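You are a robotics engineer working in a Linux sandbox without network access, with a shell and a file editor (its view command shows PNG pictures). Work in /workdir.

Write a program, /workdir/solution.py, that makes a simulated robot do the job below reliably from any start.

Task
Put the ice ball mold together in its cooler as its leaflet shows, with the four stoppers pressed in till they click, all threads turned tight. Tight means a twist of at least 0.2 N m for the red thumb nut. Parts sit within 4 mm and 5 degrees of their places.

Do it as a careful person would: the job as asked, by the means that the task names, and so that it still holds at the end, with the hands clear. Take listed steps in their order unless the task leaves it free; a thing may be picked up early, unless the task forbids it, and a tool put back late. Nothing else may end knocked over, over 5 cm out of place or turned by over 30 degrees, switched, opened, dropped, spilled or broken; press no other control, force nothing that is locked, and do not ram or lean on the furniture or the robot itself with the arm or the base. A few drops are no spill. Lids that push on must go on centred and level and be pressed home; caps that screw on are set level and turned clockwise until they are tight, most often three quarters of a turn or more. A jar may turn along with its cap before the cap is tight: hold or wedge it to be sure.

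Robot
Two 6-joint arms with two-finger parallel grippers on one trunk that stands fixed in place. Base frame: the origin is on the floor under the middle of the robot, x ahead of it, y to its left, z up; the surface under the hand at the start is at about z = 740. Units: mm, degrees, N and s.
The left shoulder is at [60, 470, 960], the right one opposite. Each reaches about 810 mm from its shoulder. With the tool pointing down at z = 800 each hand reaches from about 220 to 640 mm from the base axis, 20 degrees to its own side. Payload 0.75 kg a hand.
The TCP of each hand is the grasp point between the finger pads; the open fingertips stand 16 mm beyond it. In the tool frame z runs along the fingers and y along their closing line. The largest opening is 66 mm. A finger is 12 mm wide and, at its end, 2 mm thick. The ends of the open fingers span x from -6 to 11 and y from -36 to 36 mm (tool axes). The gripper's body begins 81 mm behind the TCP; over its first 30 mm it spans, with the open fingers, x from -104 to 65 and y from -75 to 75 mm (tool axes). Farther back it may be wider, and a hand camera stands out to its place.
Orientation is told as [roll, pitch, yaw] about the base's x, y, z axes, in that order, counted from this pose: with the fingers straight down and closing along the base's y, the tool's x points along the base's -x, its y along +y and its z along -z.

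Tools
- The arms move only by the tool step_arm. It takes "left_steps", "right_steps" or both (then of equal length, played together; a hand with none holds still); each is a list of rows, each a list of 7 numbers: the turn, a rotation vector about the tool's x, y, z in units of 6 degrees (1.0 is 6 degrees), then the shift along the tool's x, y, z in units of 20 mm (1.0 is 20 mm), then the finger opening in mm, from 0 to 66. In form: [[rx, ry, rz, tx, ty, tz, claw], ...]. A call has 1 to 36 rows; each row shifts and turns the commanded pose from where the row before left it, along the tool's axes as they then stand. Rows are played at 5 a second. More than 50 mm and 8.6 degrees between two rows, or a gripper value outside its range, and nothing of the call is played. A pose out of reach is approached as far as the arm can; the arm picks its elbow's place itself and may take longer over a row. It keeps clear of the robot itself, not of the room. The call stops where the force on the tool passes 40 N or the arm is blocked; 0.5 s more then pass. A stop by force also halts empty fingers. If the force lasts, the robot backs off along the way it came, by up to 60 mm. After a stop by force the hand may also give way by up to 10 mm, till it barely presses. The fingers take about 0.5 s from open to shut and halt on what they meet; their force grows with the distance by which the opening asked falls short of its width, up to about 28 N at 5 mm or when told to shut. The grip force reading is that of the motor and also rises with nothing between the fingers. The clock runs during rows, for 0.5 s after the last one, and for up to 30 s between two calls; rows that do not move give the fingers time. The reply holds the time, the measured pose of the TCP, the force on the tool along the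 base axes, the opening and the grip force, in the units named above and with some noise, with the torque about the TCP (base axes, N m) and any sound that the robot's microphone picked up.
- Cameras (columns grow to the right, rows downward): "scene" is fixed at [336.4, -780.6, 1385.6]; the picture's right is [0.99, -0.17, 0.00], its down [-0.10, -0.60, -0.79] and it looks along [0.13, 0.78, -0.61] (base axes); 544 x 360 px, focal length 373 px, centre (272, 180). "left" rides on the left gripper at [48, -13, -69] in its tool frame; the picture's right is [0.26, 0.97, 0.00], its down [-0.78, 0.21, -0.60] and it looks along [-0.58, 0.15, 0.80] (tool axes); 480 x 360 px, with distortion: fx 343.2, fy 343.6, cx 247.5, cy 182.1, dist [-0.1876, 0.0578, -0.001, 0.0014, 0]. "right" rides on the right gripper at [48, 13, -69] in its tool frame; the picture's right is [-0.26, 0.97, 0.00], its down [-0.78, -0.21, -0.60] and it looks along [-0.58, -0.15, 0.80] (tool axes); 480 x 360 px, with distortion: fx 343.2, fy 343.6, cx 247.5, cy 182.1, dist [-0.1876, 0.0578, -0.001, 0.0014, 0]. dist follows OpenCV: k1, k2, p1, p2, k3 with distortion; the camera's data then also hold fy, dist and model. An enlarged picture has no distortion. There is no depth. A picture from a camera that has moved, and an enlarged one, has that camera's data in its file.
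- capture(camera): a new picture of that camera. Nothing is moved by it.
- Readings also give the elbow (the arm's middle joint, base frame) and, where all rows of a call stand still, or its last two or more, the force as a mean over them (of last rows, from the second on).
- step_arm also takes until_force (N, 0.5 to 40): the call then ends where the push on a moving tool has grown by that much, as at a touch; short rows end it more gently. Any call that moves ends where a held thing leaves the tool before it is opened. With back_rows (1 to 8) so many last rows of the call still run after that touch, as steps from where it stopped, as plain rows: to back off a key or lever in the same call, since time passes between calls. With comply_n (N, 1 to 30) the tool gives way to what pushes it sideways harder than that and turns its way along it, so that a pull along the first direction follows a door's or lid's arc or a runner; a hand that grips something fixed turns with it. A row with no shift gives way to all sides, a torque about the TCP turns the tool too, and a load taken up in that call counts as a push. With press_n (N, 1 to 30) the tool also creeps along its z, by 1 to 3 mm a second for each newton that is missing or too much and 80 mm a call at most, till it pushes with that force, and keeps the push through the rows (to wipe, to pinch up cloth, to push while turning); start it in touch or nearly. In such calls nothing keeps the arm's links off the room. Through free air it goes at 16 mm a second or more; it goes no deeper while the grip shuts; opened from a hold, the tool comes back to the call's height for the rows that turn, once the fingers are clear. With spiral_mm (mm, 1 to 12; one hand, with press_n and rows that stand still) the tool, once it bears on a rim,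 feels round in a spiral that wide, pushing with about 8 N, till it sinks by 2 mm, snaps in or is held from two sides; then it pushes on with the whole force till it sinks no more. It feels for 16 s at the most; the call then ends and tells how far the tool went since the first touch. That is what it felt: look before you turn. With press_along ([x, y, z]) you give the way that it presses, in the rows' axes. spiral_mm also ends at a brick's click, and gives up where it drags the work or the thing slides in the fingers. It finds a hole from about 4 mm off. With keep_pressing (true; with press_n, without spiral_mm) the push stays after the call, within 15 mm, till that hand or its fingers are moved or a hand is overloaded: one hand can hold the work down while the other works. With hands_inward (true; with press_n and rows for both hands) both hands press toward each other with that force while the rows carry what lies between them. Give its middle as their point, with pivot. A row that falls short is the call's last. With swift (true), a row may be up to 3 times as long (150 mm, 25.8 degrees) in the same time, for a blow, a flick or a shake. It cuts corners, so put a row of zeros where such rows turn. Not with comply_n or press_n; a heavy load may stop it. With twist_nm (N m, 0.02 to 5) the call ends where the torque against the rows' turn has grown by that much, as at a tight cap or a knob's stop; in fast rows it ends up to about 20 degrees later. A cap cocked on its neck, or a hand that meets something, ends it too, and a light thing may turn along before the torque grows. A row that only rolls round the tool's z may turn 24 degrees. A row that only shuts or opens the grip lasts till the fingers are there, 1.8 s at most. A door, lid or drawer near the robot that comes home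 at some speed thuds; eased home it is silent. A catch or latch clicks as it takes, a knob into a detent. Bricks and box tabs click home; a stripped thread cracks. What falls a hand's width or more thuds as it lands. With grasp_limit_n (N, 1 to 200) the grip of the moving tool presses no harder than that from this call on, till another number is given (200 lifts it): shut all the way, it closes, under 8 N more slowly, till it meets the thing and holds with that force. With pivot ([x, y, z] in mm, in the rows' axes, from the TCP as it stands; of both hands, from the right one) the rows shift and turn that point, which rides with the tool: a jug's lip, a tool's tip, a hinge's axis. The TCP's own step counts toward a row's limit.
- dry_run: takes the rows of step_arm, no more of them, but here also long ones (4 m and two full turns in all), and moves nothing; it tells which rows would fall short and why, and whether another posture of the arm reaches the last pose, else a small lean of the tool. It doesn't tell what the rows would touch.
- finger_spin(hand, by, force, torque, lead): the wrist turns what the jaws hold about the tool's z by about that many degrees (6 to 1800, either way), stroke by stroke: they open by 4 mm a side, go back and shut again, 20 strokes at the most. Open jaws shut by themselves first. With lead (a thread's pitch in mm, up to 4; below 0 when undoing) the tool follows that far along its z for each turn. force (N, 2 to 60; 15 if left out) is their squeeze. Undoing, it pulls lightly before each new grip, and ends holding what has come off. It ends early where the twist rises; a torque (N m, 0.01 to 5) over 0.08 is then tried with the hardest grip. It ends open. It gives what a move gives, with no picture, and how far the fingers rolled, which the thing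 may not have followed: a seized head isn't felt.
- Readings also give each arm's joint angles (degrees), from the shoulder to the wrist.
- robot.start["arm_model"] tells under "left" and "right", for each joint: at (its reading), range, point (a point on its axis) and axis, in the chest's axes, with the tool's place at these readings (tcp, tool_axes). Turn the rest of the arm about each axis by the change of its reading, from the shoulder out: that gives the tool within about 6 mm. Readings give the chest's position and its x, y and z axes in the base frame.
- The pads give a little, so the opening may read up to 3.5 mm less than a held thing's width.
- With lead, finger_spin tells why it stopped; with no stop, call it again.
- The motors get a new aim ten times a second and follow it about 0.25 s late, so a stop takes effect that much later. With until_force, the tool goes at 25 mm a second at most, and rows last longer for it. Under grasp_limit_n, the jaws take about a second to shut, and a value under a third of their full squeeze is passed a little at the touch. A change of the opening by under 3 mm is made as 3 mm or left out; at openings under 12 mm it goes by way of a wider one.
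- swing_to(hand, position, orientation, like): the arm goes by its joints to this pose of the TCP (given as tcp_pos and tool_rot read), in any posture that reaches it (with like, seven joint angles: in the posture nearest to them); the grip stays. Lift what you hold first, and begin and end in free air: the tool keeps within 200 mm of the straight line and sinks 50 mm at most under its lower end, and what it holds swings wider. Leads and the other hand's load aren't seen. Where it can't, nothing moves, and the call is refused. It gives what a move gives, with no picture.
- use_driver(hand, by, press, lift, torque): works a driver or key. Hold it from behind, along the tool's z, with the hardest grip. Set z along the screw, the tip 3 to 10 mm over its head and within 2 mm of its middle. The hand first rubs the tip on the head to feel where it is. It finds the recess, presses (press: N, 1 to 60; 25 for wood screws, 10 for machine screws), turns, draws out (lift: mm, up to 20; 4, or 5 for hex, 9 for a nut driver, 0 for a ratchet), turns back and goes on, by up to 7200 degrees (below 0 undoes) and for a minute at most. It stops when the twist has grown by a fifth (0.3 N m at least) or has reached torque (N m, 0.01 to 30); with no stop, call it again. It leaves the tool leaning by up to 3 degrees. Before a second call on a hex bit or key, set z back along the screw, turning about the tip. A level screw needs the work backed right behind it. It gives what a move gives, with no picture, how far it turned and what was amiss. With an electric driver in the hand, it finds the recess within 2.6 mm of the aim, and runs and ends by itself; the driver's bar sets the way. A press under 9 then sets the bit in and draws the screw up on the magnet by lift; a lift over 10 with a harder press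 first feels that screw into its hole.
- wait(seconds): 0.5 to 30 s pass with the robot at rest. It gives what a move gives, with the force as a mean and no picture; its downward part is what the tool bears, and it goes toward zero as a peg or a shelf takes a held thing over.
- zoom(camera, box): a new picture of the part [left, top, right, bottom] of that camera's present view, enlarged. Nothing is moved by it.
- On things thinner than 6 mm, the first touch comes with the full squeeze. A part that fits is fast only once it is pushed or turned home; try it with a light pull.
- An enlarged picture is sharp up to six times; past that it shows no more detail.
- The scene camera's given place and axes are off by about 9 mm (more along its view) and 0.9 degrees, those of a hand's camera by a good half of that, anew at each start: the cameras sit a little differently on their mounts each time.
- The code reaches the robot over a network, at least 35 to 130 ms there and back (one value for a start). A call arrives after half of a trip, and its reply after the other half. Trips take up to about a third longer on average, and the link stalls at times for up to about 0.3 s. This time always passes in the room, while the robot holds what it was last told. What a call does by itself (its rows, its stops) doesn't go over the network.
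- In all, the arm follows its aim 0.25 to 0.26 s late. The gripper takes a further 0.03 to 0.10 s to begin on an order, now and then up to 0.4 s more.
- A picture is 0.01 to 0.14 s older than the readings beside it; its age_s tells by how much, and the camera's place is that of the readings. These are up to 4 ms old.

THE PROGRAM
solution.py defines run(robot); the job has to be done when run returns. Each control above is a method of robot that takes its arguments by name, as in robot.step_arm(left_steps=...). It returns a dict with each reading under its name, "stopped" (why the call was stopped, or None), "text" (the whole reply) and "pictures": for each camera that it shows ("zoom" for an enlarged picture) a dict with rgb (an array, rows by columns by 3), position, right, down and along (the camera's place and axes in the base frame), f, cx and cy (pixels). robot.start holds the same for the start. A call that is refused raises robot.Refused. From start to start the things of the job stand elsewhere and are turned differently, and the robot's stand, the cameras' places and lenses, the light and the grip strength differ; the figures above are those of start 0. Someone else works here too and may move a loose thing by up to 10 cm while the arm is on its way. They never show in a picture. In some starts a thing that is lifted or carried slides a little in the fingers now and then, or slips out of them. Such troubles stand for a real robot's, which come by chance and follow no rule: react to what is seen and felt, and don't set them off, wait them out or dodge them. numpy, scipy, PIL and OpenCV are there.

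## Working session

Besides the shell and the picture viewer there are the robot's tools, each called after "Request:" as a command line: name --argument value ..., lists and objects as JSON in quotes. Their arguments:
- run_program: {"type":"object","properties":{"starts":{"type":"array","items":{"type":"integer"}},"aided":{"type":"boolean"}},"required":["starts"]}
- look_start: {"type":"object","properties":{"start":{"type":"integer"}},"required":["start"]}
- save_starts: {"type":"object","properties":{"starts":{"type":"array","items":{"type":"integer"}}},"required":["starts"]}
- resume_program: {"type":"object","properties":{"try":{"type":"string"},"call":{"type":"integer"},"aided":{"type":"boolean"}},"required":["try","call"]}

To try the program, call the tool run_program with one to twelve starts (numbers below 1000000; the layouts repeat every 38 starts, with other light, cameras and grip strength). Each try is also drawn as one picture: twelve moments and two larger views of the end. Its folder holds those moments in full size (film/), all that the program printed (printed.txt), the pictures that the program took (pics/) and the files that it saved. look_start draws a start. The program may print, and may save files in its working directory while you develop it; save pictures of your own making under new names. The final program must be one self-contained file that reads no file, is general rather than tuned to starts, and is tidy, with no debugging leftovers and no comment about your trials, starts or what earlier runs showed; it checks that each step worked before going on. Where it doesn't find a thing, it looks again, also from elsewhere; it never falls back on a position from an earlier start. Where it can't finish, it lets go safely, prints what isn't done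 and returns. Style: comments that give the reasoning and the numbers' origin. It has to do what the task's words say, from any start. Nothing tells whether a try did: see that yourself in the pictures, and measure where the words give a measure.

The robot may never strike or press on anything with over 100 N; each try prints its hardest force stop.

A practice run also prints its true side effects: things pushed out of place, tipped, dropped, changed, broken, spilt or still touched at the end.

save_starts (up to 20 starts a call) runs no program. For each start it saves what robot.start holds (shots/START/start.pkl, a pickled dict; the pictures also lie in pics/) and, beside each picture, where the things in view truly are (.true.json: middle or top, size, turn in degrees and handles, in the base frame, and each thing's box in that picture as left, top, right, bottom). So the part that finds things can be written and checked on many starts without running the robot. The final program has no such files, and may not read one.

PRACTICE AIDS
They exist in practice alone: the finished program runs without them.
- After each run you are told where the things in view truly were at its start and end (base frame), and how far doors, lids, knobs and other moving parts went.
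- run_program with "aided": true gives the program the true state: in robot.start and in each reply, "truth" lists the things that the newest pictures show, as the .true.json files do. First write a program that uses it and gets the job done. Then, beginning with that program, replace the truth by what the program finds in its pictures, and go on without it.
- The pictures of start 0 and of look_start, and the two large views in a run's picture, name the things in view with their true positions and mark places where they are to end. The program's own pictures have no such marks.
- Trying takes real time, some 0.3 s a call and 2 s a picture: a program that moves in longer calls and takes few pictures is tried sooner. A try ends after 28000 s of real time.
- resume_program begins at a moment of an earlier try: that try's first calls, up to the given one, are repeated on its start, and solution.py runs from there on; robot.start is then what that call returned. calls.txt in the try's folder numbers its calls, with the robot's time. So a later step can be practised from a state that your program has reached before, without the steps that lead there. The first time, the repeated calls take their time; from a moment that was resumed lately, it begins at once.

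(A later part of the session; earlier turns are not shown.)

```bash
cd /workdir/dev; cat src/80_plan.py src/85_handle.py
```

```text
# ----------------------------------------------------------------------------
# Choosing a hand and a grip.
# ----------------------------------------------------------------------------

# The pads close on a point at `height` on the part's axis, `depth` behind the fingertips. The
# part is `width` thick there, and gives by up to `give` under the `force`, of which 200 means
# all there is. The hand may pitch about the closing line by up to `pitch`, and that line lies
# across the part's axis unless the grip is `endwise`.
Grip = namedtuple("Grip", "height depth width opening pitch force give endwise", defaults=(200, 0, False))
GRIPS = {COOLER: Grip(40, 8, 12.6, 34, 45),     # by a wall
         PAN: Grip(19, 8, 11.2, 30, 40),        # by its tab
         CARRIER: Grip(26, 8, 13.2, 30, 35),    # by its post
         CUP: Grip(24, 4, 56, 63, 30, 12, 15),
         DOME: Grip(38.5, 4, 16, 28, 35),       # by its neck
         PLATE: Grip(17.5, 7, 11.4, 24, 40),    # by its tab
         NUT: Grip(11, 5, 25.8, 36, 30),
         STOPPER: Grip(16.5, 4, 16, 24, 180, 200, 5),
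         HOOD: Grip(112, 7, 31.4, 50, 35)}      # by its knob
# These serve only to lay a part down in a handier way.
SPARE_GRIPS = {CUP: Grip(17, 4, 56, 65, 180, 12, 15),
               DOME: Grip(11, 4, 56, 65, 180, 12, 15),
               NUT: Grip(10.5, 4, 25.8, 36, 180),
               STOPPER: Grip(11.5, 3, 23, 32, 40, endwise=True)}
COOLER_WALL = 78.7

# Where both hands reach into the cooler nearly upright, with all of it still on the table.
WORKPLACE = (345.0, 30.0)

# The arm takes the thing from the pose `start` to `goal`, with the tool at `hold` in its axes.
Plan = namedtuple("Plan", "cost arm thing grip hold start goal")


def hold_of(grip, pitch):
    """The tool's pose in a part's axes."""
    return (pose(UP * grip.height) @ rot_x(90 * grip.endwise) @ rot_y(-pitch) @ FINGERS_DOWN
            @ pose((-PADS[0], 0, grip.depth - FINGERTIP)))


def backed(T, distance):
    return T @ pose((0, 0, -distance))


def nearest_twin(kind, T, like):
    """Of the poses in which a kind looks as at T, the one that is turned most like another."""
    R = inv(T) @ like
    yaw = heading((R[0, 0] + R[1, 1], R[1, 0] - R[0, 1]))
    return T @ rot_z(yaw - wrap(yaw, kind.period) if kind.period else yaw)


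class Planner:
    """Weighs grips by the strain on the arm and by the room that they leave."""

    def __init__(self, world, arms):
        self.world, self.arms = world, arms

    def cheapest(self, arm, thing, grip, options, limit):
        """Takes (extra cost, tool poses, result) options; returns the best (cost, result).

        As a last resort a fingertip may wedge in where 2 mm are lacking.
        """
        best = (limit, None)
        rated = [(extra + max(arm.strain(poses[0]), arm.strain(poses[-1])), poses, result)
                 for extra, poses, result in options if extra < limit]
        for cost, poses, result in sorted(rated, key=lambda one: one[0]):
            if cost >= best[0]:
                break
            for T in poses:
                room = self.world.room(arm.skin(T, grip.opening, False), (thing,))
                cost += 4 / room - 0.2 if room > 0.5 else 10 - 4 * room if room > -2 else np.inf
                if cost >= best[0]:
                    break
            else:
                best = (cost, result)
        return best

    @staticmethod
    def twins(kind, T, hold):
        """The poses that look like T and leave the hand above the part, each with a cost.

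        Pads that don't close level would first push the part into the table.
        """
        for twin in (T @ rot_z(yaw) for yaw in range(0, 360, kind.period or 15)):
            tool = twin @ hold
            if tool[2, 2] < -0.4:
                yield 30 * tool[2, 1] ** 2, tool, twin

    def best_pick(self, arm, thing, grip, hold, limit):
        options = [(cost, [T, backed(T, 12), backed(T, 35), raised(T, 20)], twin)
                   for cost, T, twin in self.twins(thing.kind, thing.pose, hold)]
        return self.cheapest(arm, thing, grip, options, limit)

    def best_put(self, arm, thing, grip, hold, goals, entry, limit):
        options = [(extra + cost, [T, raised(T, entry + 15)], twin) for extra, goal in goals
                   for cost, T, twin in self.twins(thing.kind, goal, hold)]
        return self.cheapest(arm, thing, grip, options, limit)

    def transfer(self, thing, grip, goals, entry, best=None):
        """A better Plan, if there is one, that takes a thing to a goal from `entry` mm above it.

        `goals` holds a list of (cost, pose) for each arm.
        """
        kind = thing.kind
        spins = range(0, kind.period, 15) if kind in (CARRIER, HOOD) else (0,)
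        for arm in self.arms:
            def slant(pitch):
                leans = (0, 0) if grip.endwise else (lean_of(thing.pose), lean_of(goals[arm][0][1]))
                return sum((abs(pitch) - lean) ** 2 for lean in leans) / 40 ** 2

            pitches = sorted(range(-grip.pitch, grip.pitch + 1, 5), key=slant) if goals[arm] else ()
            for pitch, spin in product(pitches, spins):
                limit = (best.cost if best else 40) - slant(pitch)
                if limit <= 0 or slant(pitch) > 6:
                    break
                hold = rot_z(spin) @ hold_of(grip, pitch)
                pick_cost, start = self.best_pick(arm, thing, grip, hold, limit)
                put_cost, goal = self.best_put(arm, thing, grip, hold, goals[arm] * (start is not None),
                                               entry, limit - pick_cost)
                if goal is not None:
                    best = Plan(slant(pitch) + pick_cost + put_cost, arm, thing, grip, hold, start, goal)
        return best

    def to_seat(self, things, seat):
        """The best Plan that brings one of some things straight to a seat, or None."""
        best, goals = None, dict.fromkeys(self.arms, [(0, seat.pose())])
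        for thing in things:
            best = self.transfer(thing, GRIPS[seat.kind], goals, seat.entry, best)
        return best

    def free_spots(self, arm, thing):
        """The two handiest places for laying a thing down, clear of the cooler's lane, with costs."""
        world, radius = self.world, norm(thing.shape.point[:, :2], axis=1).max() + 4
        cooler, angles = world.all(COOLER)[0].pose[:3, 3], np.arange(0, 360, 15) * RAD
        disc = np.vstack([r * np.column_stack([np.cos(angles), np.sin(angles), 0 * angles])
                          for r in np.arange(radius, 0, -12)])
        spots = []
        for x, y in product(np.arange(TABLE_FRONT + radius + 30, 620, 12), range(-500, 501, 12)):
            point = np.array([x, y, TABLE])
            cost = ((norm((point - SHOULDER[arm.hand])[:2]) - 410) / 70) ** 2 + norm(point - cooler) / 300
            if cost < 5 and abs(y - cooler[1]) > COOLER.radius + radius + 25:
                point[2] = world.ground(point)
                if all(world.ground(rim) == point[2] for rim in point + disc[:24:3]):
                    room = world.room(point + disc + UP * 20, [thing] + world.all(*BOARDS))
                    room = min(room, world.room_from_things(point + disc + UP * 6, [thing] + world.all(*BOARDS), 20))
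                    spots += [(cost + 30 / room, point)] if room > 3 else []
        return sorted(spots, key=lambda one: one[0])[:2]

    def resting_poses(self, arm, spots, rest):
        """A part that lies on its side is best taken up again with its top toward the shoulder."""
        return [(cost, pose(point + UP * rest[1]) @ rot_z(bearing(arm.hand, point)) @ rot_y(-rest[0]))
                for cost, point in spots]

    def to_free_spot(self, things):
        """The best Plan that lays one of some things down where it is easy to take, or None."""
        kind, best = things[0].kind, None
        for rest in kind.rests:
            for thing in things:
                goals = {arm: self.resting_poses(arm, self.free_spots(arm, thing), rest) for arm in self.arms}
                for grip in {GRIPS[kind], SPARE_GRIPS.get(kind, GRIPS[kind])}:
                    best = self.transfer(thing, grip, goals, 10, best)
            if best or kind is STOPPER:
                return best
        return None

    def put_aside(self, arm):
        """The best pose in which to lay down what a hand holds, or None."""
        thing = arm.load
        spots = self.free_spots(arm, thing)
        goals = [goal for rest in thing.kind.rests for goal in self.resting_poses(arm, spots, rest)]
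        return self.best_put(arm, thing, arm.load_grip, inv(thing.pose), goals, 10, 60)[1]

    def lane(self):
        """Poses along which the cooler can slide toward the robot, and what ends them early."""
        cooler = self.world.all(COOLER)[0]
        others = [thing for thing in self.world.known() if thing is not cooler]
        outlines = [apply(thing.pose, thing.shape.point[::3]) for thing in others]
        points, owners = np.vstack(outlines), np.repeat(others, [len(outline) for outline in outlines])
        (x0, y, z), half = cooler.pose[:3, 3], COOLER.radius
        square, left, way = nearest_twin(COOLER, np.eye(4), cooler.pose), points[:, 1] > y, []
        for x in np.linspace(x0, WORKPLACE[0], int(abs(x0 - WORKPLACE[0]) / 5) + 2):
            abreast = abs(points[:, 0] - x) < half + 10
            low = points[abreast & ~left, 1].max(initial=-300) + half
            high = points[abreast & left, 1].min(initial=300) - half
            margin = min(12, (high - low) / 2)
            if margin < 3:
                jamb = abreast & (abs(points[:, 1] - (low + high) / 2) < half + margin + 1)
                return way, [thing for thing in set(owners[jamb]) if thing.kind in PARTS]
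            y = np.clip(WORKPLACE[1], low + margin, high - margin)
            way.append(pose((x, y, z)) @ square)
        return way, []

    def slide(self, way):
        """The best Plan that takes the cooler by a wall and along that way, or None."""
        cooler, best = self.world.all(COOLER)[0], None
        options = []
        for wall, aside, flip, pitch in product(range(0, 360, 90), (0, -40, 40), (0, 180), range(-45, 46, 5)):
            hold = rot_z(wall) @ pose((aside, COOLER_WALL, 0)) @ rot_z(flip) @ hold_of(GRIPS[COOLER], pitch)
            T = cooler.pose @ hold
            # A pull that misses the middle would twist the wall in the fingers.
            lever = T[1, 3] - cooler.pose[1, 3]
            options.append(((pitch / 30) ** 2 + (lever / 45) ** 2,
                            [T, backed(T, 35)] + [U @ hold for U in way[4::8] + way[-1:]], hold))
        for arm in self.arms:
            cost, hold = self.cheapest(arm, cooler, GRIPS[COOLER], options, best.cost if best else 40)
            if hold is not None:
                best = Plan(cost, arm, cooler, GRIPS[COOLER], hold, cooler.pose, way[-1])
        return best


# ----------------------------------------------------------------------------
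# Taking and setting down.
# ----------------------------------------------------------------------------


class Handler:
    """Picks and places under the eyes of both cameras."""

    def __init__(self, world, arms):
        self.world, self.arms = world, arms

    def confirm(self, arm, thing, point, width):
        """Looks at a thing, and allows for more and more of a shift until it is seen."""
        glance = arm.look(point, width)
        group = self.world.stack() if thing.kind is COOLER else [thing]
        before = self.world.cov.copy()
        for scale in (2, 5):
            if not thing.seen:
                self.world.shake(group, scale * (SLIDE if thing.holder else 2 * NUDGE))
                glance.track(thing)
        if not thing.seen:
            self.world.cov = before
        return thing.seen

    def take(self, plan):
        """Closes a hand on a thing, checking on the way that nobody has moved it."""
        world, arm, thing, grip = self.world, plan.arm, plan.thing, plan.grip

        def grasp():
            return nearest_twin(thing.kind, thing.pose, plan.start) @ plan.hold

        arm.opening = WIDE_OPEN
        arm.travel(arm.pulled_in(backed(grasp(), 60 + thing.kind.radius)))
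        for back in (22 + grip.depth, None):
            if not self.confirm(arm, thing, world.middle(thing), 3 * thing.shape.reach + 20):
                thing.misses = 3
            if thing.lost or norm(difference(grasp(), plan.start @ plan.hold)) > 12:
                raise Setback(f"the {thing} isn't where it was")
            if back:
                arm.opening = float(grip.opening)
                arm.glide(backed(grasp(), back), 12, rest=2)
        play = (grip.opening - grip.width) / 2
        arm.settle(backed(grasp(), 18 + grip.depth), min(play / 3, 1.2))
        arm.glide(grasp(), 5)
        arm.settle(grasp(), 1.0, tries=2)
        arm.grip(0, grip.force)
        say('   took', thing, 'gap', arm.gap, difference(arm.pose, grasp()))
        if not grip.width - grip.give - 4.5 < arm.gap < grip.width + 2.5:
            thing.misses, thing.may_have_tipped = 3, thing.kind is not COOLER
            raise Setback(f"the fingers didn't close on the {thing}")
        # The pads centre the part and square it along their closing line.
        ideal = inv(plan.hold)
        shift = carried(PADS - ideal[:3, 3]) @ difference(inv(arm.pose) @ grasp() @ ideal, ideal)
        local = nudged(ideal, carried(ideal[:3, 3] - PADS) @ (shift * (1, 0, 1, 0, 1, 0)))
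        world.put(thing, local, SLIDE, holder=arm.hand)
        arm.load, arm.load_grip = thing, grip
        if grip.give:
            # The pads themselves give by 1.3 mm.
            thing.shape = Shape(*thing.shape.sweeps, squash=min((arm.gap + 1.3) / grip.width, 1))

    def check_load(self, arm):
        """Measures anew how the part lies in the fingers."""
        thing = arm.load
        self.world.shake([thing], SLIDE)
        before = thing.pose
        seen = self.confirm(arm, thing, self.world.middle(thing), 2.6 * thing.shape.reach + 10)
        say('   load', thing, seen, 'gap', arm.gap, difference(thing.pose, before))
        if arm.gap < 5:
            raise Setback(f"the {thing} slipped out of the fingers")

    def lift(self, arm):
        """Raises a part straight out of its place, and above all that is round it in the cooler."""
        world, height = self.world, 22
        if world.covers(world.stack()[0], world.middle(arm.load)):
            top = max(thing.pose[2, 3] + thing.shape.height for thing in world.stack())
            height = max(height, top + 6 - apply(world.where(arm.load), arm.load.shape.point)[:, 2].min())
        arm.glide(arm.pulled_in(raised(arm.pose, height)), 6, rest=2)
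        self.check_load(arm)

    def watch(self, arm):
        """Posts the idle hand at its own side of the cooler, to see what the load hides."""
        point = self.world.all(COOLER)[0].pose[:3, 3] + UP * 80
        T = next(arm.viewpoints(point, 400, slant=55, roll=0), None)
        if T is None:
            arm.park()
        elif norm(difference(T, arm.pose)) > 30:
            arm.opening = WIDE_OPEN
            arm.travel(T)

    def compare(self, arm, thing, place):
        """Has both cameras look at a part and its place; tells whether one saw the part."""
        point = (self.world.middle(thing) + place) / 2
        width = 2.4 * thing.shape.reach + norm(self.world.middle(thing) - place) + 15
        seen = False
        for one in (arm.other, arm):
            one.look(point, width)
            seen |= thing.seen
            say('    ', one.hand, 'sees', thing.seen, sum(t.seen for t in self.world.stack()), '/', len(self.world.stack()))
        return seen

    def insert(self, plan, seat):
        """Lowers the held part into a seat. Where it stands up on a rim, it lifts and aims anew."""
        world, arm, thing = self.world, plan.arm, plan.thing

        def target(height):
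            return raised(nearest_twin(thing.kind, seat.pose(), plan.goal) @ inv(thing.pose), height)

        arm.travel(arm.pulled_in(target(seat.entry + 22)))
        self.watch(arm.other)
        self.check_load(arm)
        self.compare(arm, thing, seat.pose()[:3, 3])
        for attempt in range(5):
            arm.glide(target(seat.entry + 4))
            arm.settle(target(seat.entry + 4), 1.2, thing.pose[:3, 3])
            world.shake([thing], SLIDE * (1 if attempt else 0.3))
            self.compare(arm, thing, seat.pose()[:3, 3])
            arm.settle(target(seat.entry + 3), seat.play, thing.pose[:3, 3])
            say('   above', difference(world.where(thing), target(seat.entry + 3) @ thing.pose))
            if self._descend(arm, seat, target):
                return
            world.jostle()
            arm.glide(raised(arm.pose, 4))
        raise Setback(f"the {thing} doesn't go into its place")

    def _descend(self, arm, seat, target):
        """Goes down in short steps, so that the soft arm never presses more than a few newtons."""
        first = seat.entry - 3.5
        for height in np.linspace(first, seat.stop, int(max(first - seat.stop, 0) / 12) + 2):
            for push in (0, 3, 6):
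                arm.glide(target(height), 3, push=push)
                lag = arm.pose[2, 3] - target(height)[2, 3]
                say('   down', round(height, 1), push, difference(self.world.where(arm.load), target(height) @ arm.load.pose))
                if lag < (1.8 if height > seat.stop else -1):
                    break
            if lag > 1.8:
                return height + lag < seat.stop + seat.drop
        return True

    def set_down(self, arm, goal):
        """Lays the held part on a free spot."""
        thing = arm.load
        arm.travel(arm.pulled_in(raised(goal @ inv(thing.pose), 25)))
        self.check_load(arm)
        T = goal @ inv(thing.pose)
        arm.glide(raised(T, 6), 6)
        arm.settle(raised(T, 6), 1.2)
        arm.glide(T, 3, push=2)
        self.let_go(arm)
        arm.grip(WIDE_OPEN)
        if not self.confirm(arm, thing, self.world.middle(thing), 3 * thing.shape.reach + 20):
            thing.misses, thing.may_have_tipped = 3, True

    def give_up_for_lost(self, arm):
        """Notes that a part has left the fingers; it will lie about straight below them."""
        world, thing = self.world, arm.load
        T = world.where(thing)
        T = raised(T, world.first_hit(T[:3, 3] + UP * 10, -UP)[2] - T[2, 3])
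        world.put(thing, T, (15, 15, 10, 15, 15, 15))
        thing.shape, thing.misses, thing.may_have_tipped = thing.kind.shape, 3, True
        arm.load = None

    def let_go(self, arm, back=30):
        """Opens the fingers and draws them off."""
        thing, arm.load = arm.load, None
        if thing:
            self.world.put(thing, self.world.where(thing), (2, 2, 2, 3, 3, 2))
            thing.shape = thing.kind.shape
        arm.grip(arm.load_grip.opening if thing else max(arm.opening, min(arm.gap + 10, WIDE_OPEN)))
        arm.glide(arm.pulled_in(raised(backed(arm.pose, back / 2), back / 2)))

    @staticmethod
    def back_off(arm):
        arm.glide(arm.pulled_in(raised(arm.pose, 25)), 12)
```

```bash
cd /workdir/dev; cat src/87_fasten.py src/90_job.py
```

```text
# ----------------------------------------------------------------------------
# Turning the nuts and pressing the stoppers.
# ----------------------------------------------------------------------------

# A nut sinks by 1 mm a turn. The wrist's own friction reads about 0.05 N m, so a reading of
# 0.3 leaves a margin over the 0.2 N m that the task calls tight.
THREAD_PITCH, TIGHT_READING = 1.0, 0.3

# The middle of the shut fingers' ends, in tool axes.
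TIP = np.array([3.85, 0.0, FINGERTIP])


class Fastener:
    """Works on parts that are in their seats, with a hand that stands upright over them."""

    def __init__(self, world, arms, handler):
        self.world, self.arms, self.handler = world, arms, handler

    @staticmethod
    def over(arm, thing, height, roll, point, lean=0):
        """The tool pose that puts a point of the tool at a height on a part's axis."""
        place = thing.pose[:3, 3] + UP * height
        return tool_pose(place, bearing(arm.hand, place), lean, roll) @ pose(-np.asarray(point))

    def approach(self, seat, opening, height, rolls, point, leans=(0,)):
        """Brings the arm that reaches best over a seat; returns it and its pose for any roll."""
        thing = seat.thing

        def cost(option):
            arm, lean = option
            return (lean / 5) ** 2 + max(arm.strain(raised(self.over(arm, thing, height, roll, point, lean), up))
                                         for roll in rolls for up in (0, 15))

        arm, lean = best = min(product(self.arms, leans), key=cost)
        if cost(best) == np.inf:
            raise Setback(f"no hand can stand upright over the {thing}")

        def place(roll=rolls[0]):
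            return self.over(arm, thing, height, roll, point, lean)

        self.handler.watch(arm.other)
        arm.opening = float(opening)
        arm.travel(arm.pulled_in(raised(place(), 25)))
        self.height_of(arm, seat)
        return arm, place

    def height_of(self, arm, seat):
        """Measures how far a part still stands above its place."""
        thing = seat.thing
        self.world.jostle()
        self.world.shake([thing], (0.3, 0.3, 1, 0.3, 0.3, 1))
        if not self.handler.compare(arm, thing, seat.pose()[:3, 3]):
            self.handler.confirm(arm, thing, self.world.middle(thing), 120)
        say('   height', thing, seat.miss(thing))
        return seat.miss(thing)[1]

    def run_down(self, seat):
        """Spins a nut down its rod in a light grip, to just short of the plate.

        A nut that bore on the plate before the other one is down would tip it.
        """
        opening = GRIPS[NUT].opening
        arm, place = self.approach(seat, opening, 22, (-150, 150), (0, 0, 0))
        heights = [seat.miss(seat.thing)[1]]
        arm.glide(place(), 5)
        while heights[-1] > 0.6 and not (len(heights) > 3 and heights[-4] - heights[-1] < 0.6):
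            angle = min(300, 360 * (heights[-1] - 0.2) / THREAD_PITCH)
            arm.settle(place(), 0.6)
            arm.grip(0, 8)
            arm.roll(angle)
            arm.grip(opening)
            arm.roll(-angle)
            heights.append(self.height_of(arm, seat))
        self.handler.back_off(arm)
        if heights[-1] > 2:
            raise Setback("the thumb nut doesn't run down its rod")

    def wrench(self, seat):
        """One stroke on a nut in the hardest grip; tells whether it was tight from the start.

        On a tight nut the pads slip from flute to flute at about 0.5 N m, which the thread
        bears. A nut that only sticks for a moment doesn't keep the twist up for long.
        """
        rolls, twists = range(-60, 45, 8), []
        arm, place = self.approach(seat, GRIPS[NUT].opening, 19, (rolls[0], rolls[-1]), (2.5, 0, 0))
        arm.glide(place(), 5)
        arm.settle(place(), 0.5)
        arm.grip(0)
        tight = False
        for roll in rolls[1:]:
            arm.glide(place(roll), rest=0, push=2)
            twists.append(arm.twist)
            tight = len(twists) >= 6 and np.median(twists[-6:]) > 0.18 and max(twists[-6:]) > TIGHT_READING
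            if tight:
                break
        say('   wrench', np.array(twists))
        arm.grip(GRIPS[NUT].opening)
        self.handler.back_off(arm)
        return tight and len(twists) == 6

    def tighten(self, seats):
        """Takes the nuts in turn until each holds, since one gets slack as the other draws down."""
        holding = 0
        for seat in seats * 10:
            holding = holding + 1 if self.wrench(seat) else 0
            if holding == len(seats):
                return
        raise Setback("the thumb nuts don't get tight")

    def press(self, seat):
        """Pushes a part home with the shut fingertips, harder and harder until it clicks.

        The hood goes home without a click, so it gets the whole push.
        """
        arm, place = self.approach(seat, 0, seat.kind.shape.height, (0,), TIP, leans=range(0, 21, 5))
        arm.glide(raised(place(), 6), 5)
        arm.settle(raised(place(), 6), 0.8)
        arm.heard.clear()
        # A push fit takes up to 25 N, and about three quarters of the push arrive.
        with suppress(Setback):
            for push in range(6, 55, 6):
                arm.glide(place(), 3, push=push)
                say('   press', push, difference(arm.pose, place())[:3], arm.reply[arm.hand + '_ft_force'])
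                if arm.heard or arm.reply[arm.hand + "_ft_force"][2] > 31:
                    break
        self.handler.back_off(arm)
        arm.grip(WIDE_OPEN)
        # A loose stopper stands 1.3 mm higher than one that is home, and a loose hood 3 mm.
        if self.height_of(arm, seat) > (1.0 if arm.heard or seat.kind is HOOD else 0.55):
            raise Setback(f"the {seat.kind} doesn't go home")


# ----------------------------------------------------------------------------
# The job, in the leaflet's order.
# ----------------------------------------------------------------------------


class Seat:
    """A part's place, counted from the part that it sits on.

    The part first meets the others `entry` mm above the place, where it may be `play` mm off
    to the side. The hand lowers it to `stop` mm above the place, but may let go of it `drop` mm
    before that, since it is past the rim by then.
    """

    def __init__(self, kind, under, offset, entry, play, drop=0.0, stop=0.0):
        self.kind, self.under, self.offset = kind, under, offset
        self.entry, self.play, self.drop, self.stop = entry, play, drop, stop
        self.thing = None

    def pose(self):
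        """Level, and with x along the rods."""
        return self.under.taken_pose() @ pose(self.offset)

    def miss(self, thing):
        """How far a part lies aside of the place, above it, and turned from it."""
        step = difference(nearest_twin(self.kind, thing.pose, self.pose()), self.pose())
        return np.array([norm(step[:2]), step[2], norm(step[3:])])

    def holds(self, thing):
        """Well within the task's 4 mm and 5 degrees. Nuts and stoppers get straight when fastened."""
        return (abs(self.miss(thing)) < (2.5, 2.5 + self.stop, 8 if self.stop else 3.5)).all()

    def taken_pose(self):
        T = self.thing.pose
        if self.under:
            T = nearest_twin(self.kind, T, self.pose())
        return pose(T[:3, 3], UP * heading(T[:, 0]))


def leaflet(cooler):
    """The seats in the order of the leaflet's steps, beginning with the cooler itself."""
    base = Seat(COOLER, None, None, 0, 0)
    base.thing = cooler
    pan = Seat(PAN, base, (0, 0, 10), 46, 0.7, 12)
    carrier = Seat(CARRIER, base, (0, 0, 40), 16, 0.7, 6)
    cups = [Seat(CUP, carrier, (sx * MOLD_AT[0], sy * MOLD_AT[1], 1), 5, 0.5, 2.8)
            for sy, sx in product((-1, 1), (1, -1))]
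    domes = [Seat(DOME, cup, (0, 0, 29), 7, 0.5, 3.3) for cup in cups]
    plate = Seat(PLATE, carrier, (0, 0, 61), 21, 0.5, 5)
    nuts = [Seat(NUT, carrier, (s * ROD_AT[0], 0, 66.4), 15.6, 0.4, 3, stop=9) for s in (1, -1)]
    stoppers = [Seat(STOPPER, dome, (0, 0, 36), 9, 0.4, 2.5, stop=4) for dome in domes]
    hood = Seat(HOOD, base, (0, 0, 48), 82, 0.7, 3, stop=3)
    return [base, pan, carrier, *cups, *domes, plate, *nuts, *stoppers, hood]


class Job:
    def __init__(self, robot):
        self.world = World()
        self.arms = [Arm(robot, self.world, hand) for hand in ("right", "left")]
        self.arms[0].other, self.arms[1].other = self.arms[::-1]
        self.seats = []
        self.team()

    def team(self):
        self.survey = Survey(self.world, self.arms)
        self.planner = Planner(self.world, self.arms)
        self.handler = Handler(self.world, self.arms)
        self.fastener = Fastener(self.world, self.arms, self.handler)

    def look_round(self, _):
        world = self.world
        if not self.seats:
            self.survey.first_look()
            self.seats = leaflet(world.all(COOLER)[0])
        self.survey.find(PARTS, world.all(SOCKET)[2].pose[:3, 3])

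    def loose(self, kind):
        """The parts of a kind that are still to be seated, after a search for those that are lost."""
        world = self.world
        lost = world.missing(kind, UP)
        if lost:
            self.survey.find((kind,), (world.all(SOCKET)[2] if lost.pose is None else lost).pose[:3, 3])
        things = [thing for thing in world.all(kind) if not (thing.lost or thing.seated)]
        if not things:
            raise Setback(f"no {kind} is to be found")
        return things

    def pick_up(self, plan):
        arm, cooler = plan.arm, self.seats[0].thing
        say('plan', plan.thing, arm.hand, round(plan.cost, 1), plan.thing.pose[:3, 3], round(lean_of(plan.thing.pose)), 'lean', round(180 - lean_of(plan.start @ plan.hold)), round(180 - lean_of(plan.goal @ plan.hold)), 'to', plan.goal[:3, 3], plan.grip.endwise)
        if min(SIDE[arm.hand] * (T[1, 3] - cooler.pose[1, 3]) for T in (plan.start, plan.goal)) < -70:
            arm.other.park()
        else:
            self.handler.watch(arm.other)
        self.handler.take(plan)
        self.handler.lift(arm)

    def move_aside(self, things):
        """Lays one of these down where it is out of the way and easy to take."""
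        plan = self.planner.to_free_spot(things)
        if not plan:
            for thing in things:
                thing.misses, thing.may_have_tipped = 3, True
            raise Setback(f"no hand gets at the {things[0]}")
        self.pick_up(plan)
        self.handler.set_down(plan.arm, plan.goal)

    def fetch_cooler(self, _):
        """Slides the cooler to where both hands reach into it."""
        world, (cooler,) = self.world, self.loose(COOLER)
        for _ in range(4):
            way, obstacles = self.planner.lane()
            if not obstacles:
                break
            self.move_aside([min(obstacles, key=lambda thing: thing.kind.radius)])
        plan = way and self.planner.slide(way)
        if not plan:
            raise Setback("the cooler can't be brought nearer")
        arm = plan.arm
        arm.other.park()
        self.handler.take(plan)
        stations = [arm.pose] + [raised(T @ inv(cooler.pose), 0.5) for T in way]
        arm.play([world.joints_for(arm.hand, T) for A, B in zip(stations, stations[1:])
                  for T in between(A, B, 7)], rest=1)
        arm.settle(stations[-1], 2.0)
        self.handler.let_go(arm, 50)
        arm.bias[:], arm.opening = 0, WIDE_OPEN
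        T = nearest_twin(COOLER, cooler.pose, np.eye(4))
        world.put(cooler, pose((*T[:2, 3], TABLE), UP * heading(T[:, 0])), (3, 3, 0.3, 0.1, 0.1, 2))
        arm.view(world.middle(cooler), 350)
        if not self.handler.confirm(arm, cooler, None, None):
            cooler.misses = 3
            raise Setback("the cooler hasn't come along")

    def fill(self, seat):
        """Brings a part into a seat. One that lies awkwardly is first laid down in a better way."""
        world, handler = self.world, self.handler
        for stage in range(4):
            things = self.loose(seat.kind)
            # What has fallen into the cooler would be in the way of the others.
            things = [thing for thing in things if world.covers(self.seats[0].thing, world.middle(thing))] or things
            if seat.holds(things[0]):
                return self.book(seat, things[0])
            plan = self.planner.to_seat(things, seat)
            if plan and plan.cost < 12 + 15 * stage:
                break
            self.move_aside(things)
        else:
            raise Setback(f"no hand can bring a {seat.kind} to its place")
        arm, thing = plan.arm, plan.thing
        self.pick_up(plan)
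        handler.insert(plan, seat)
        handler.let_go(arm)
        arm.grip(WIDE_OPEN)
        world.jostle()
        world.shake([thing], (0, 0, seat.stop / 3, 0, 0, 0))
        if not handler.compare(arm, thing, seat.pose()[:3, 3]):
            thing.misses, thing.may_have_tipped = 3, True
        say('   rests', thing.lost, seat.miss(thing))
        if thing.lost or not seat.holds(thing):
            raise Setback(f"the {thing} doesn't sit in its place")
        return self.book(seat, thing)

    def book(self, seat, thing):
        seat.thing, thing.seated, thing.covered = thing, True, seat.kind is PAN
        self.world.assume(thing, nearest_twin(thing.kind, seat.pose(), thing.pose),
                          (0.8, 0.8, 99 if seat.stop else 0.3, 0.3, 0.3, 1), seat.under.thing)

    def free_hands(self):
        """After a setback: lays down what is still held, and opens the fingers clear of all things."""
        for arm in sorted(self.arms, key=lambda one: not one.load):
            if arm.load and arm.load.kind is not COOLER:
                arm.play([], rest=5)
                goal = self.planner.put_aside(arm) if arm.gap > 5 else None
                if goal is None:
                    self.handler.give_up_for_lost(arm)
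                else:
                    self.handler.lift(arm)
                    self.handler.set_down(arm, goal)
            if arm.opening < WIDE_OPEN:
                self.handler.let_go(arm)
                arm.grip(WIDE_OPEN)

    def steps(self):
        """What there is to do: for each step its name, its method and what that takes."""
        yield "finding the parts", self.look_round, None
        yield "fetching the cooler", self.fetch_cooler, None
        nuts, stoppers = ([seat for seat in self.seats if seat.kind is kind] for kind in SMALL_PARTS)
        for seat in self.seats[1:]:
            yield f"setting a {seat.kind} in its place", self.fill, seat
            if seat in nuts:
                yield "running a thumb nut down", self.fastener.run_down, seat
            if seat is nuts[-1]:
                yield "tightening the thumb nuts", self.fastener.tighten, nuts
            for one in stoppers if seat is stoppers[-1] else [seat] * (seat.kind is HOOD):
                yield f"pressing a {seat.kind} home", self.fastener.press, one

    def attempt(self, action, subject, tries=7):
        """Does a step, and after a setback frees the hands and begins it anew."""
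        for count in range(tries):
            try:
                if count:
                    self.free_hands()
                return action(subject)
            except Setback as trouble:
                say("SETBACK", trouble)
                if count == tries - 1:
                    raise


def run(robot):
    job = Job(robot)
    for name, action, subject in job.steps():
        try:
            job.attempt(action, subject)
        except Setback as trouble:
            print(f"Not done: {name}, and the steps after it: {trouble}.")
            break
    else:
        print("The mold is together and the hood is on the cooler.")
    for arm in job.arms:
        with suppress(Setback):
            job.attempt(lambda one: job.free_hands() or one.park(), arm, tries=3)
```

```bash
cd /workdir/dev; cat dbg.py shim.py; echo ------; cat t14.py; echo ------; cat lg; echo -----; cat ed.py; echo ----; cat show.py; echo ----; cat lay.py; ls /workdir; ls /workdir/runs | tail; ls /workdir/runs/033*; df -h /workdir | tail -1
```

```text
import pickle, time, sys, os
np.set_printoptions(precision=2, suppress=True, linewidth=200)
def overlay(g,rgb,k=1):
    im=cv2.resize(np.ascontiguousarray(rgb),None,fx=k,fy=k,interpolation=cv2.INTER_CUBIC); w=g.world; back=inv(g.camera); K=[(t,back@w.where(t)) for t in w.known() if g.in_frame(t)]
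    for t,T in K:
        s=Sighting.__new__(Sighting); s.view,s.shape,s.pose=g.view,t.shape,T; s.others=[(o.shape,inv(U)) for o,U in K if o is not t and o.kind not in BOARDS and norm(U[:3,3]-T[:3,3])<t.shape.reach+o.shape.reach+60]
        s._choose_edges(); U=g.view.project(apply(T,t.shape.point[s.index]))
        for u,o in zip(U,s.outline): cv2.circle(im,tuple(np.round((u+0.5)*k-0.5).astype(int).tolist()),0 if k<2 else 1,((0,255,0) if t.seen else (255,0,0)) if o else (255,0,255),-1)
    cs,_=cv2.findContours(cv2.resize(g.view.clear,None,fx=k,fy=k),cv2.RETR_LIST,cv2.CHAIN_APPROX_SIMPLE); cv2.drawContours(im,cs,-1,(255,255,0),1)
    return im
def _kind(name): return next(k for k in globals().values() if isinstance(k,Kind) and k.name==name)
def _shape(name): return _kind(name).shape
Kind.__reduce__=lambda s:(_kind,(s.name,))
def _sq(name,q): return _shape(name) if q==1 else Shape(*_shape(name).sweeps,squash=q)
Shape.__reduce__=lambda s:(_sq,(next(k.name for k in globals().values() if isinstance(k,Kind) and k.body is s.sweeps[0]),s.scale[1]))
def flute(g,t,Ns=(24,)):
    T=g.world.where(t); T=pose(T[:3,3]); a=np.arange(0,360,1.)*RAD; out=np.c_[np.cos(a),np.sin(a),0*a]; eye=apply(inv(T),g.camera[:3,3]); v=0
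    for z in (8,10,12):
        px=g.view.project(apply(inv(g.camera)@T,12.7*out+UP*z)); v=v+np.log(g.view.sample(g.view.image,px)[:,0]+8)
    wt=np.clip(out@unit(eye*(1,1,0))-.6,0,1); v=v-np.convolve(np.r_[v[-7:],v,v[:7]],np.ones(15)/15,'valid')
    c=[np.sum(wt*v*np.exp(1j*N*a))/wt.sum() for N in Ns]
    return [(round(abs(x),3),round(np.angle(x)/RAD/N,1)) for x,N in zip(c,Ns)]
def tipdepth(g,t):
    """height of the rod's far top edge over the bore's near rim, in the vertical plane through the axis"""
    T=pose(g.world.where(t)[:3,3]); eye=apply(inv(T),g.camera[:3,3])-UP*15; side=unit(np.cross(UP,eye)); xs=np.linspace(-.6,.6,7); zs=np.arange(5,26,.01)
    im=View.sample(g.view.image,g.view.project(apply(inv(g.camera)@T,xs[None,:,None]*side+zs[:,None,None]*UP)),cv2.INTER_CUBIC).mean(1); k=eye[2]/norm(eye[:2])
    G=np.gradient(cv2.GaussianBlur(im[:,1:2],(1,0),0,sigmaY=8)[:,0])
    def edge(z,s):
        m=abs(zs-z)<1.1; v=np.clip(s*G[m]-.5*(s*G[m]).max(),0,None); return (v*zs[m]).sum()/v.sum()
    return edge(15.6+2.05*k,-1)-2.05*k-(edge(15-4.1*k,1)+4.1*k)

# ---- dev shim
import json, traceback, glob, re
START=int((re.findall(r'start(\d+)',os.getcwd())+['1'])[0])
cv2.setNumThreads(1)
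class Rec:
    def __init__(s,robot): s.r=robot; s.start=robot.start; s.Refused=robot.Refused; s.n=0; s.log=[]; s.t=0; s.truth=robot.start.get('truth')
    def __getattr__(s,name):
        if name.startswith('__'): raise AttributeError(name)
        def f(**kw):
            s.n+=1; r=getattr(s.r,name)(**kw); s.t=r.get('t',s.t); s.last=r; s.truth=r.get('truth') or s.truth
            s.log.append((name,kw,{k:v for k,v in r.items() if k!='pictures'}))
            extra={k:v for k,v in r.items() if not k.startswith(('left','right','chest')) and k not in('t','text','pictures','truth','stops so far') and not k.startswith('stopped ') and v is not None and (not hasattr(v,'__len__') or len(v))}
            if extra and name!='zoom': say('  [%s]'%name,extra)
            return r
        return f
REC=None; LOG=None
def say(*a):
    global LOG
    if REC is None: return print(*a) if 'v=1' in sys.argv else None
    LOG=LOG or open('log.txt','w'); print('%4d %4.0f'%(REC.n,REC.t),*a,file=LOG,flush=True)
_pic0=Arm.picture; _sight0=Glance.sight
def _sg(self,t,within=np.inf):
    f=_sight0(self,t,within); s=f[0]
    if within==np.inf and s.share>.3 and (s.support<.5 or s.fill<.3 or s.surprise>25): say('    miss %s share %.2f sup %.2f fill %.2f sur %.0f'%(t,s.share,s.support,s.fill,s.surprise))
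    return f
Glance.sight=_sg
def _picture(self,*a,**k):
    p=_pic0(self,*a,**k); os.makedirs('g',exist_ok=True); w=self.world; c=w.cov; w.cov=c.astype(np.float32); before=pickle.dumps(w); w.cov=c
    pickle.dump((before,self.hand,{k:(cv2.imencode('.jpg',v,[cv2.IMWRITE_JPEG_QUALITY,97,cv2.IMWRITE_JPEG_SAMPLING_FACTOR,cv2.IMWRITE_JPEG_SAMPLING_FACTOR_444])[1] if k=='rgb' else v) for k,v in p.items()}),open('g/%04d.pkl'%REC.n,'wb'))
    return p
Arm.picture=_picture
Arm.__getstate__=lambda s:{k:v for k,v in s.__dict__.items() if k!='robot'}
def dump(w):
    for t in w.known(): T=w.where(t); say('   ',t,T[:3,3],round(heading(T[:,0]),1),round(lean_of(T),1))

_play0=Arm.play
def _play(self,path,rest=0,push=0.,**o):
    q0=self.joints.copy(); known=self.aim_known; b=self.bias.copy(); _play0(self,path,rest,push,**o)
    if path and REC: pickle.dump(dict(n=REC.n,hand=self.hand,q0=q0,path=np.array(path),aim=inverse(self.hand,self.aim),q=self.joints.copy(),push=push,rest=rest,known=known,bias=b,load=self.load and self.load.kind.name,F=self.reply[self.hand+'_ft_force']),open('moves.pkl','ab'))
Arm.play=_play
------
from show import *
def survey(run,st):
    fs=files(run,st); w=load(fs[16])[0]; G=[]
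    for t in w.things: t.__dict__.setdefault('covered',False); t.__dict__.setdefault('shape',t.kind.shape)
    for f in fs[:16]:
        w0,h,p=load(f); w.joints=dict(w0.joints); G.append((Glance(w,h,p),p))
    return w,G
if __name__=='__main__':
  ims=[]
  for run,st in [(33,2),(33,13),(33,28),(24,11)]:
    w,G=survey(run,st); xs=np.arange(800,100,-3.); ys=np.arange(800,-800,-3.); tot=0; n=0
    for g,p in G:
        px=g.grid(xs,ys,740); m=View.sample(g.view.clear,px)[...,None].astype(float); tot=tot+m*View.sample(p['rgb'],px); n=n+m
    im=(tot/(n+1e-6)).astype(np.uint8)
    for x in (200,300,400): cv2.line(im,(0,(800-x)//3),(12,(800-x)//3),(255,255,0)); cv2.line(im,(260,(800-x)//3),(272,(800-x)//3),(255,255,0))
    ims.append(im)
  sheet(ims,2)
------
#!/bin/sh
# lg RUN START [pattern to drop]
grep -vE "sees|miss |down |load |try |height |press |above |${3:-zzzz}" /workdir/runs/$(printf %03d $1)_start$2/log.txt | sed '/cpu /q' | cut -c1-190
-----
def sub(f,a,b):
    p='/workdir/dev/'+f; s=open(p).read(); assert s.count(a)==1,(s.count(a),a); open(p,'w').write(s.replace(a,b))
def span(f,a,b,new):
    p='/workdir/dev/'+f; s=open(p).read(); i=s.index(a); j=s.index(b,i+1) if b else len(s); open(p,'w').write(s[:i]+new+s[j:])
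----
# show.py RUN START [calls... | a-b] : replays pictures with the current code and draws the estimates
import sys,glob; from lib import *; from util import *
def load(f):
    b,h,p=pickle.load(open(f,'rb')); p['rgb']=cv2.imdecode(p['rgb'],1); w=pickle.loads(b); w.cov=w.cov.astype(float); w.__dict__.setdefault('rear',None); return w,h,p
def files(run,start,sel=()):
    fs=sorted(glob.glob('/workdir/runs/%03d_start%s/g/*.pkl'%(int(run),start))); n=lambda f:int(f[-8:-4]); out=[]
    for s in sel:
        a,_,b=s.partition('-'); out+=[f for f in fs if int(a)<=n(f)<=int(b or a)]
    return out if sel else fs
if __name__=='__main__':
    opt=dict(a.split('=') for a in sys.argv if '=' in a); A=[a for a in sys.argv if '=' not in a]; ims=[]; k=float(opt.get('k',1))
    for f in files(A[1],A[2],A[3:]):
        w,h,p=load(f); g=Glance(w,h,p)
        if opt.get('v'): print(f[-8:-4])
        if not opt.get('pre'): g.track_all()
        if opt.get('s'): g.search(*PARTS)
        im=cv2.resize(p['rgb'],None,fx=k,fy=k,interpolation=cv2.INTER_CUBIC) if opt.get('raw') else overlay(g,p['rgb'],k); cv2.putText(im,f[-8:-4]+h[0],(3,14),0,.5,(255,255,0)); ims.append(im)
    sheet(ims,int(opt.get('c',min(len(ims),4 if k<=1 else 2))))
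def rectify(g,rgb,T,xr,zr,k=20):
    """picture laid on the plane through T's z axis that faces the camera; grid every mm (ticks)"""
    eye=apply(inv(T),g.camera[:3,3]); side=unit(np.cross(UP,eye)); xs=np.arange(xr[0],xr[1],1/k); zs=np.arange(zr[1],zr[0],-1/k)
    P=xs[None,:,None]*side+zs[:,None,None]*UP; im=View.sample(rgb,g.view.project(apply(inv(g.camera)@T,P)),cv2.INTER_CUBIC).copy()
    for x in range(int(xr[0]),int(xr[1])+1):
        for z in range(int(zr[0]),int(zr[1])+1):
            cv2.circle(im,(int((x-xr[0])*k),int((zr[1]-z)*k)),2 if x%5==0 and z%5==0 else 0,(0,0,255) if x or z else (0,0,0),-1)
    return im,90-np.arccos(unit(eye)[2])/RAD
----
import json,glob,sys
for n in (map(int,sys.argv[1:]) if sys.argv[1:] else range(38)):
    T={}
    for f in glob.glob(f'shots/{n}/pics/*.true.json'):
        for t in json.load(open(f))['things']: T[(t['name'],tuple(t['centre']))]=t
    o={}
    for (nm,c),t in T.items():
        k={'mold cooler':'C','water pan':'pan','mold carrier':'car','blue mold cup':'cup','white mold dome':'dom','clamp plate':'pl','cooler hood':'H','orange stopper':'st','red thumb nut':'nut'}.get(nm,nm)
        o.setdefault(k,[]).append('%d,%d'%c[:2]+('/z%d'%c[2] if k in('st','nut') else '')+('^%d'%t['tilt'] if t['tilt']>2 else '')+('@%d'%t['yaw'] if k=='C' else ''))
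    print(n,' '.join(k+':'+' '.join(sorted(o[k])) for k in ('C','car','H','cup','dom','st','nut') if k in o),[k for k in o if k not in('C','pan','car','cup','dom','pl','H','st','nut')] or '')
dev
pics
runs
shots
solution.py
start0
027_start1
028_start1
029_start1
030_start1
031_start1
032_start1
033_start13
033_start2
033_start28
033_start31
/workdir/runs/033_start13:
calls.txt
ck
film
film.png
g
log.txt
moves.pkl
pics
printed.txt
solution.py

/workdir/runs/033_start2:
calls.txt
ck
film
film.png
g
log.txt
moves.pkl
pics
printed.txt
solution.py

/workdir/runs/033_start28:
calls.txt
ck
film
film.png
g
log.txt
moves.pkl
pics
printed.txt
solution.py

/workdir/runs/033_start31:
calls.txt
ck
film
film.png
g
log.txt
moves.pkl
pics
printed.txt
solution.py
/dev/vda        252G  3.0G   79G   4% /
```

```bash
cd /workdir/dev; export OMP_NUM_THREADS=1 OPENBLAS_NUM_THREADS=1; for d in /workdir/runs/*; do n=$(ls $d/g 2>/dev/null | wc -l); [ $n -gt 0 ] && echo -n "$(basename $d):$n "; done; echo; python3 lay.py | cut -c1-230; python3 t14.py
```

```text
015_start1:20 015_start7:21 016_start104:24 016_start39:24 016_start43:24 016_start45:24 016_start52:24 016_start60:24 016_start69:24 016_start78:24 017_start104:33 017_start7:28 018_start1:64 018_start8:58 021_start8:28 022_start8:88 023_start8:4 024_start1:247 024_start11:232 025_start1:86 026_start1:97 027_start1:134 028_start1:113 029_start1:121 030_start1:354 031_start1:433 032_start1:134 033_start13:307 033_start2:362 033_start28:373 033_start31:44 
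0  
1  
2  
3  
4  
5  
6  
7  
8  
9  
10  
11  
12  
13  
14  
15  
16  
17  
18  
19  
20  
21  
22  
23  
24  
25  
26  
27  
28  
29  
30  
31  
32  
33  
34  
35  
36  
37  
```

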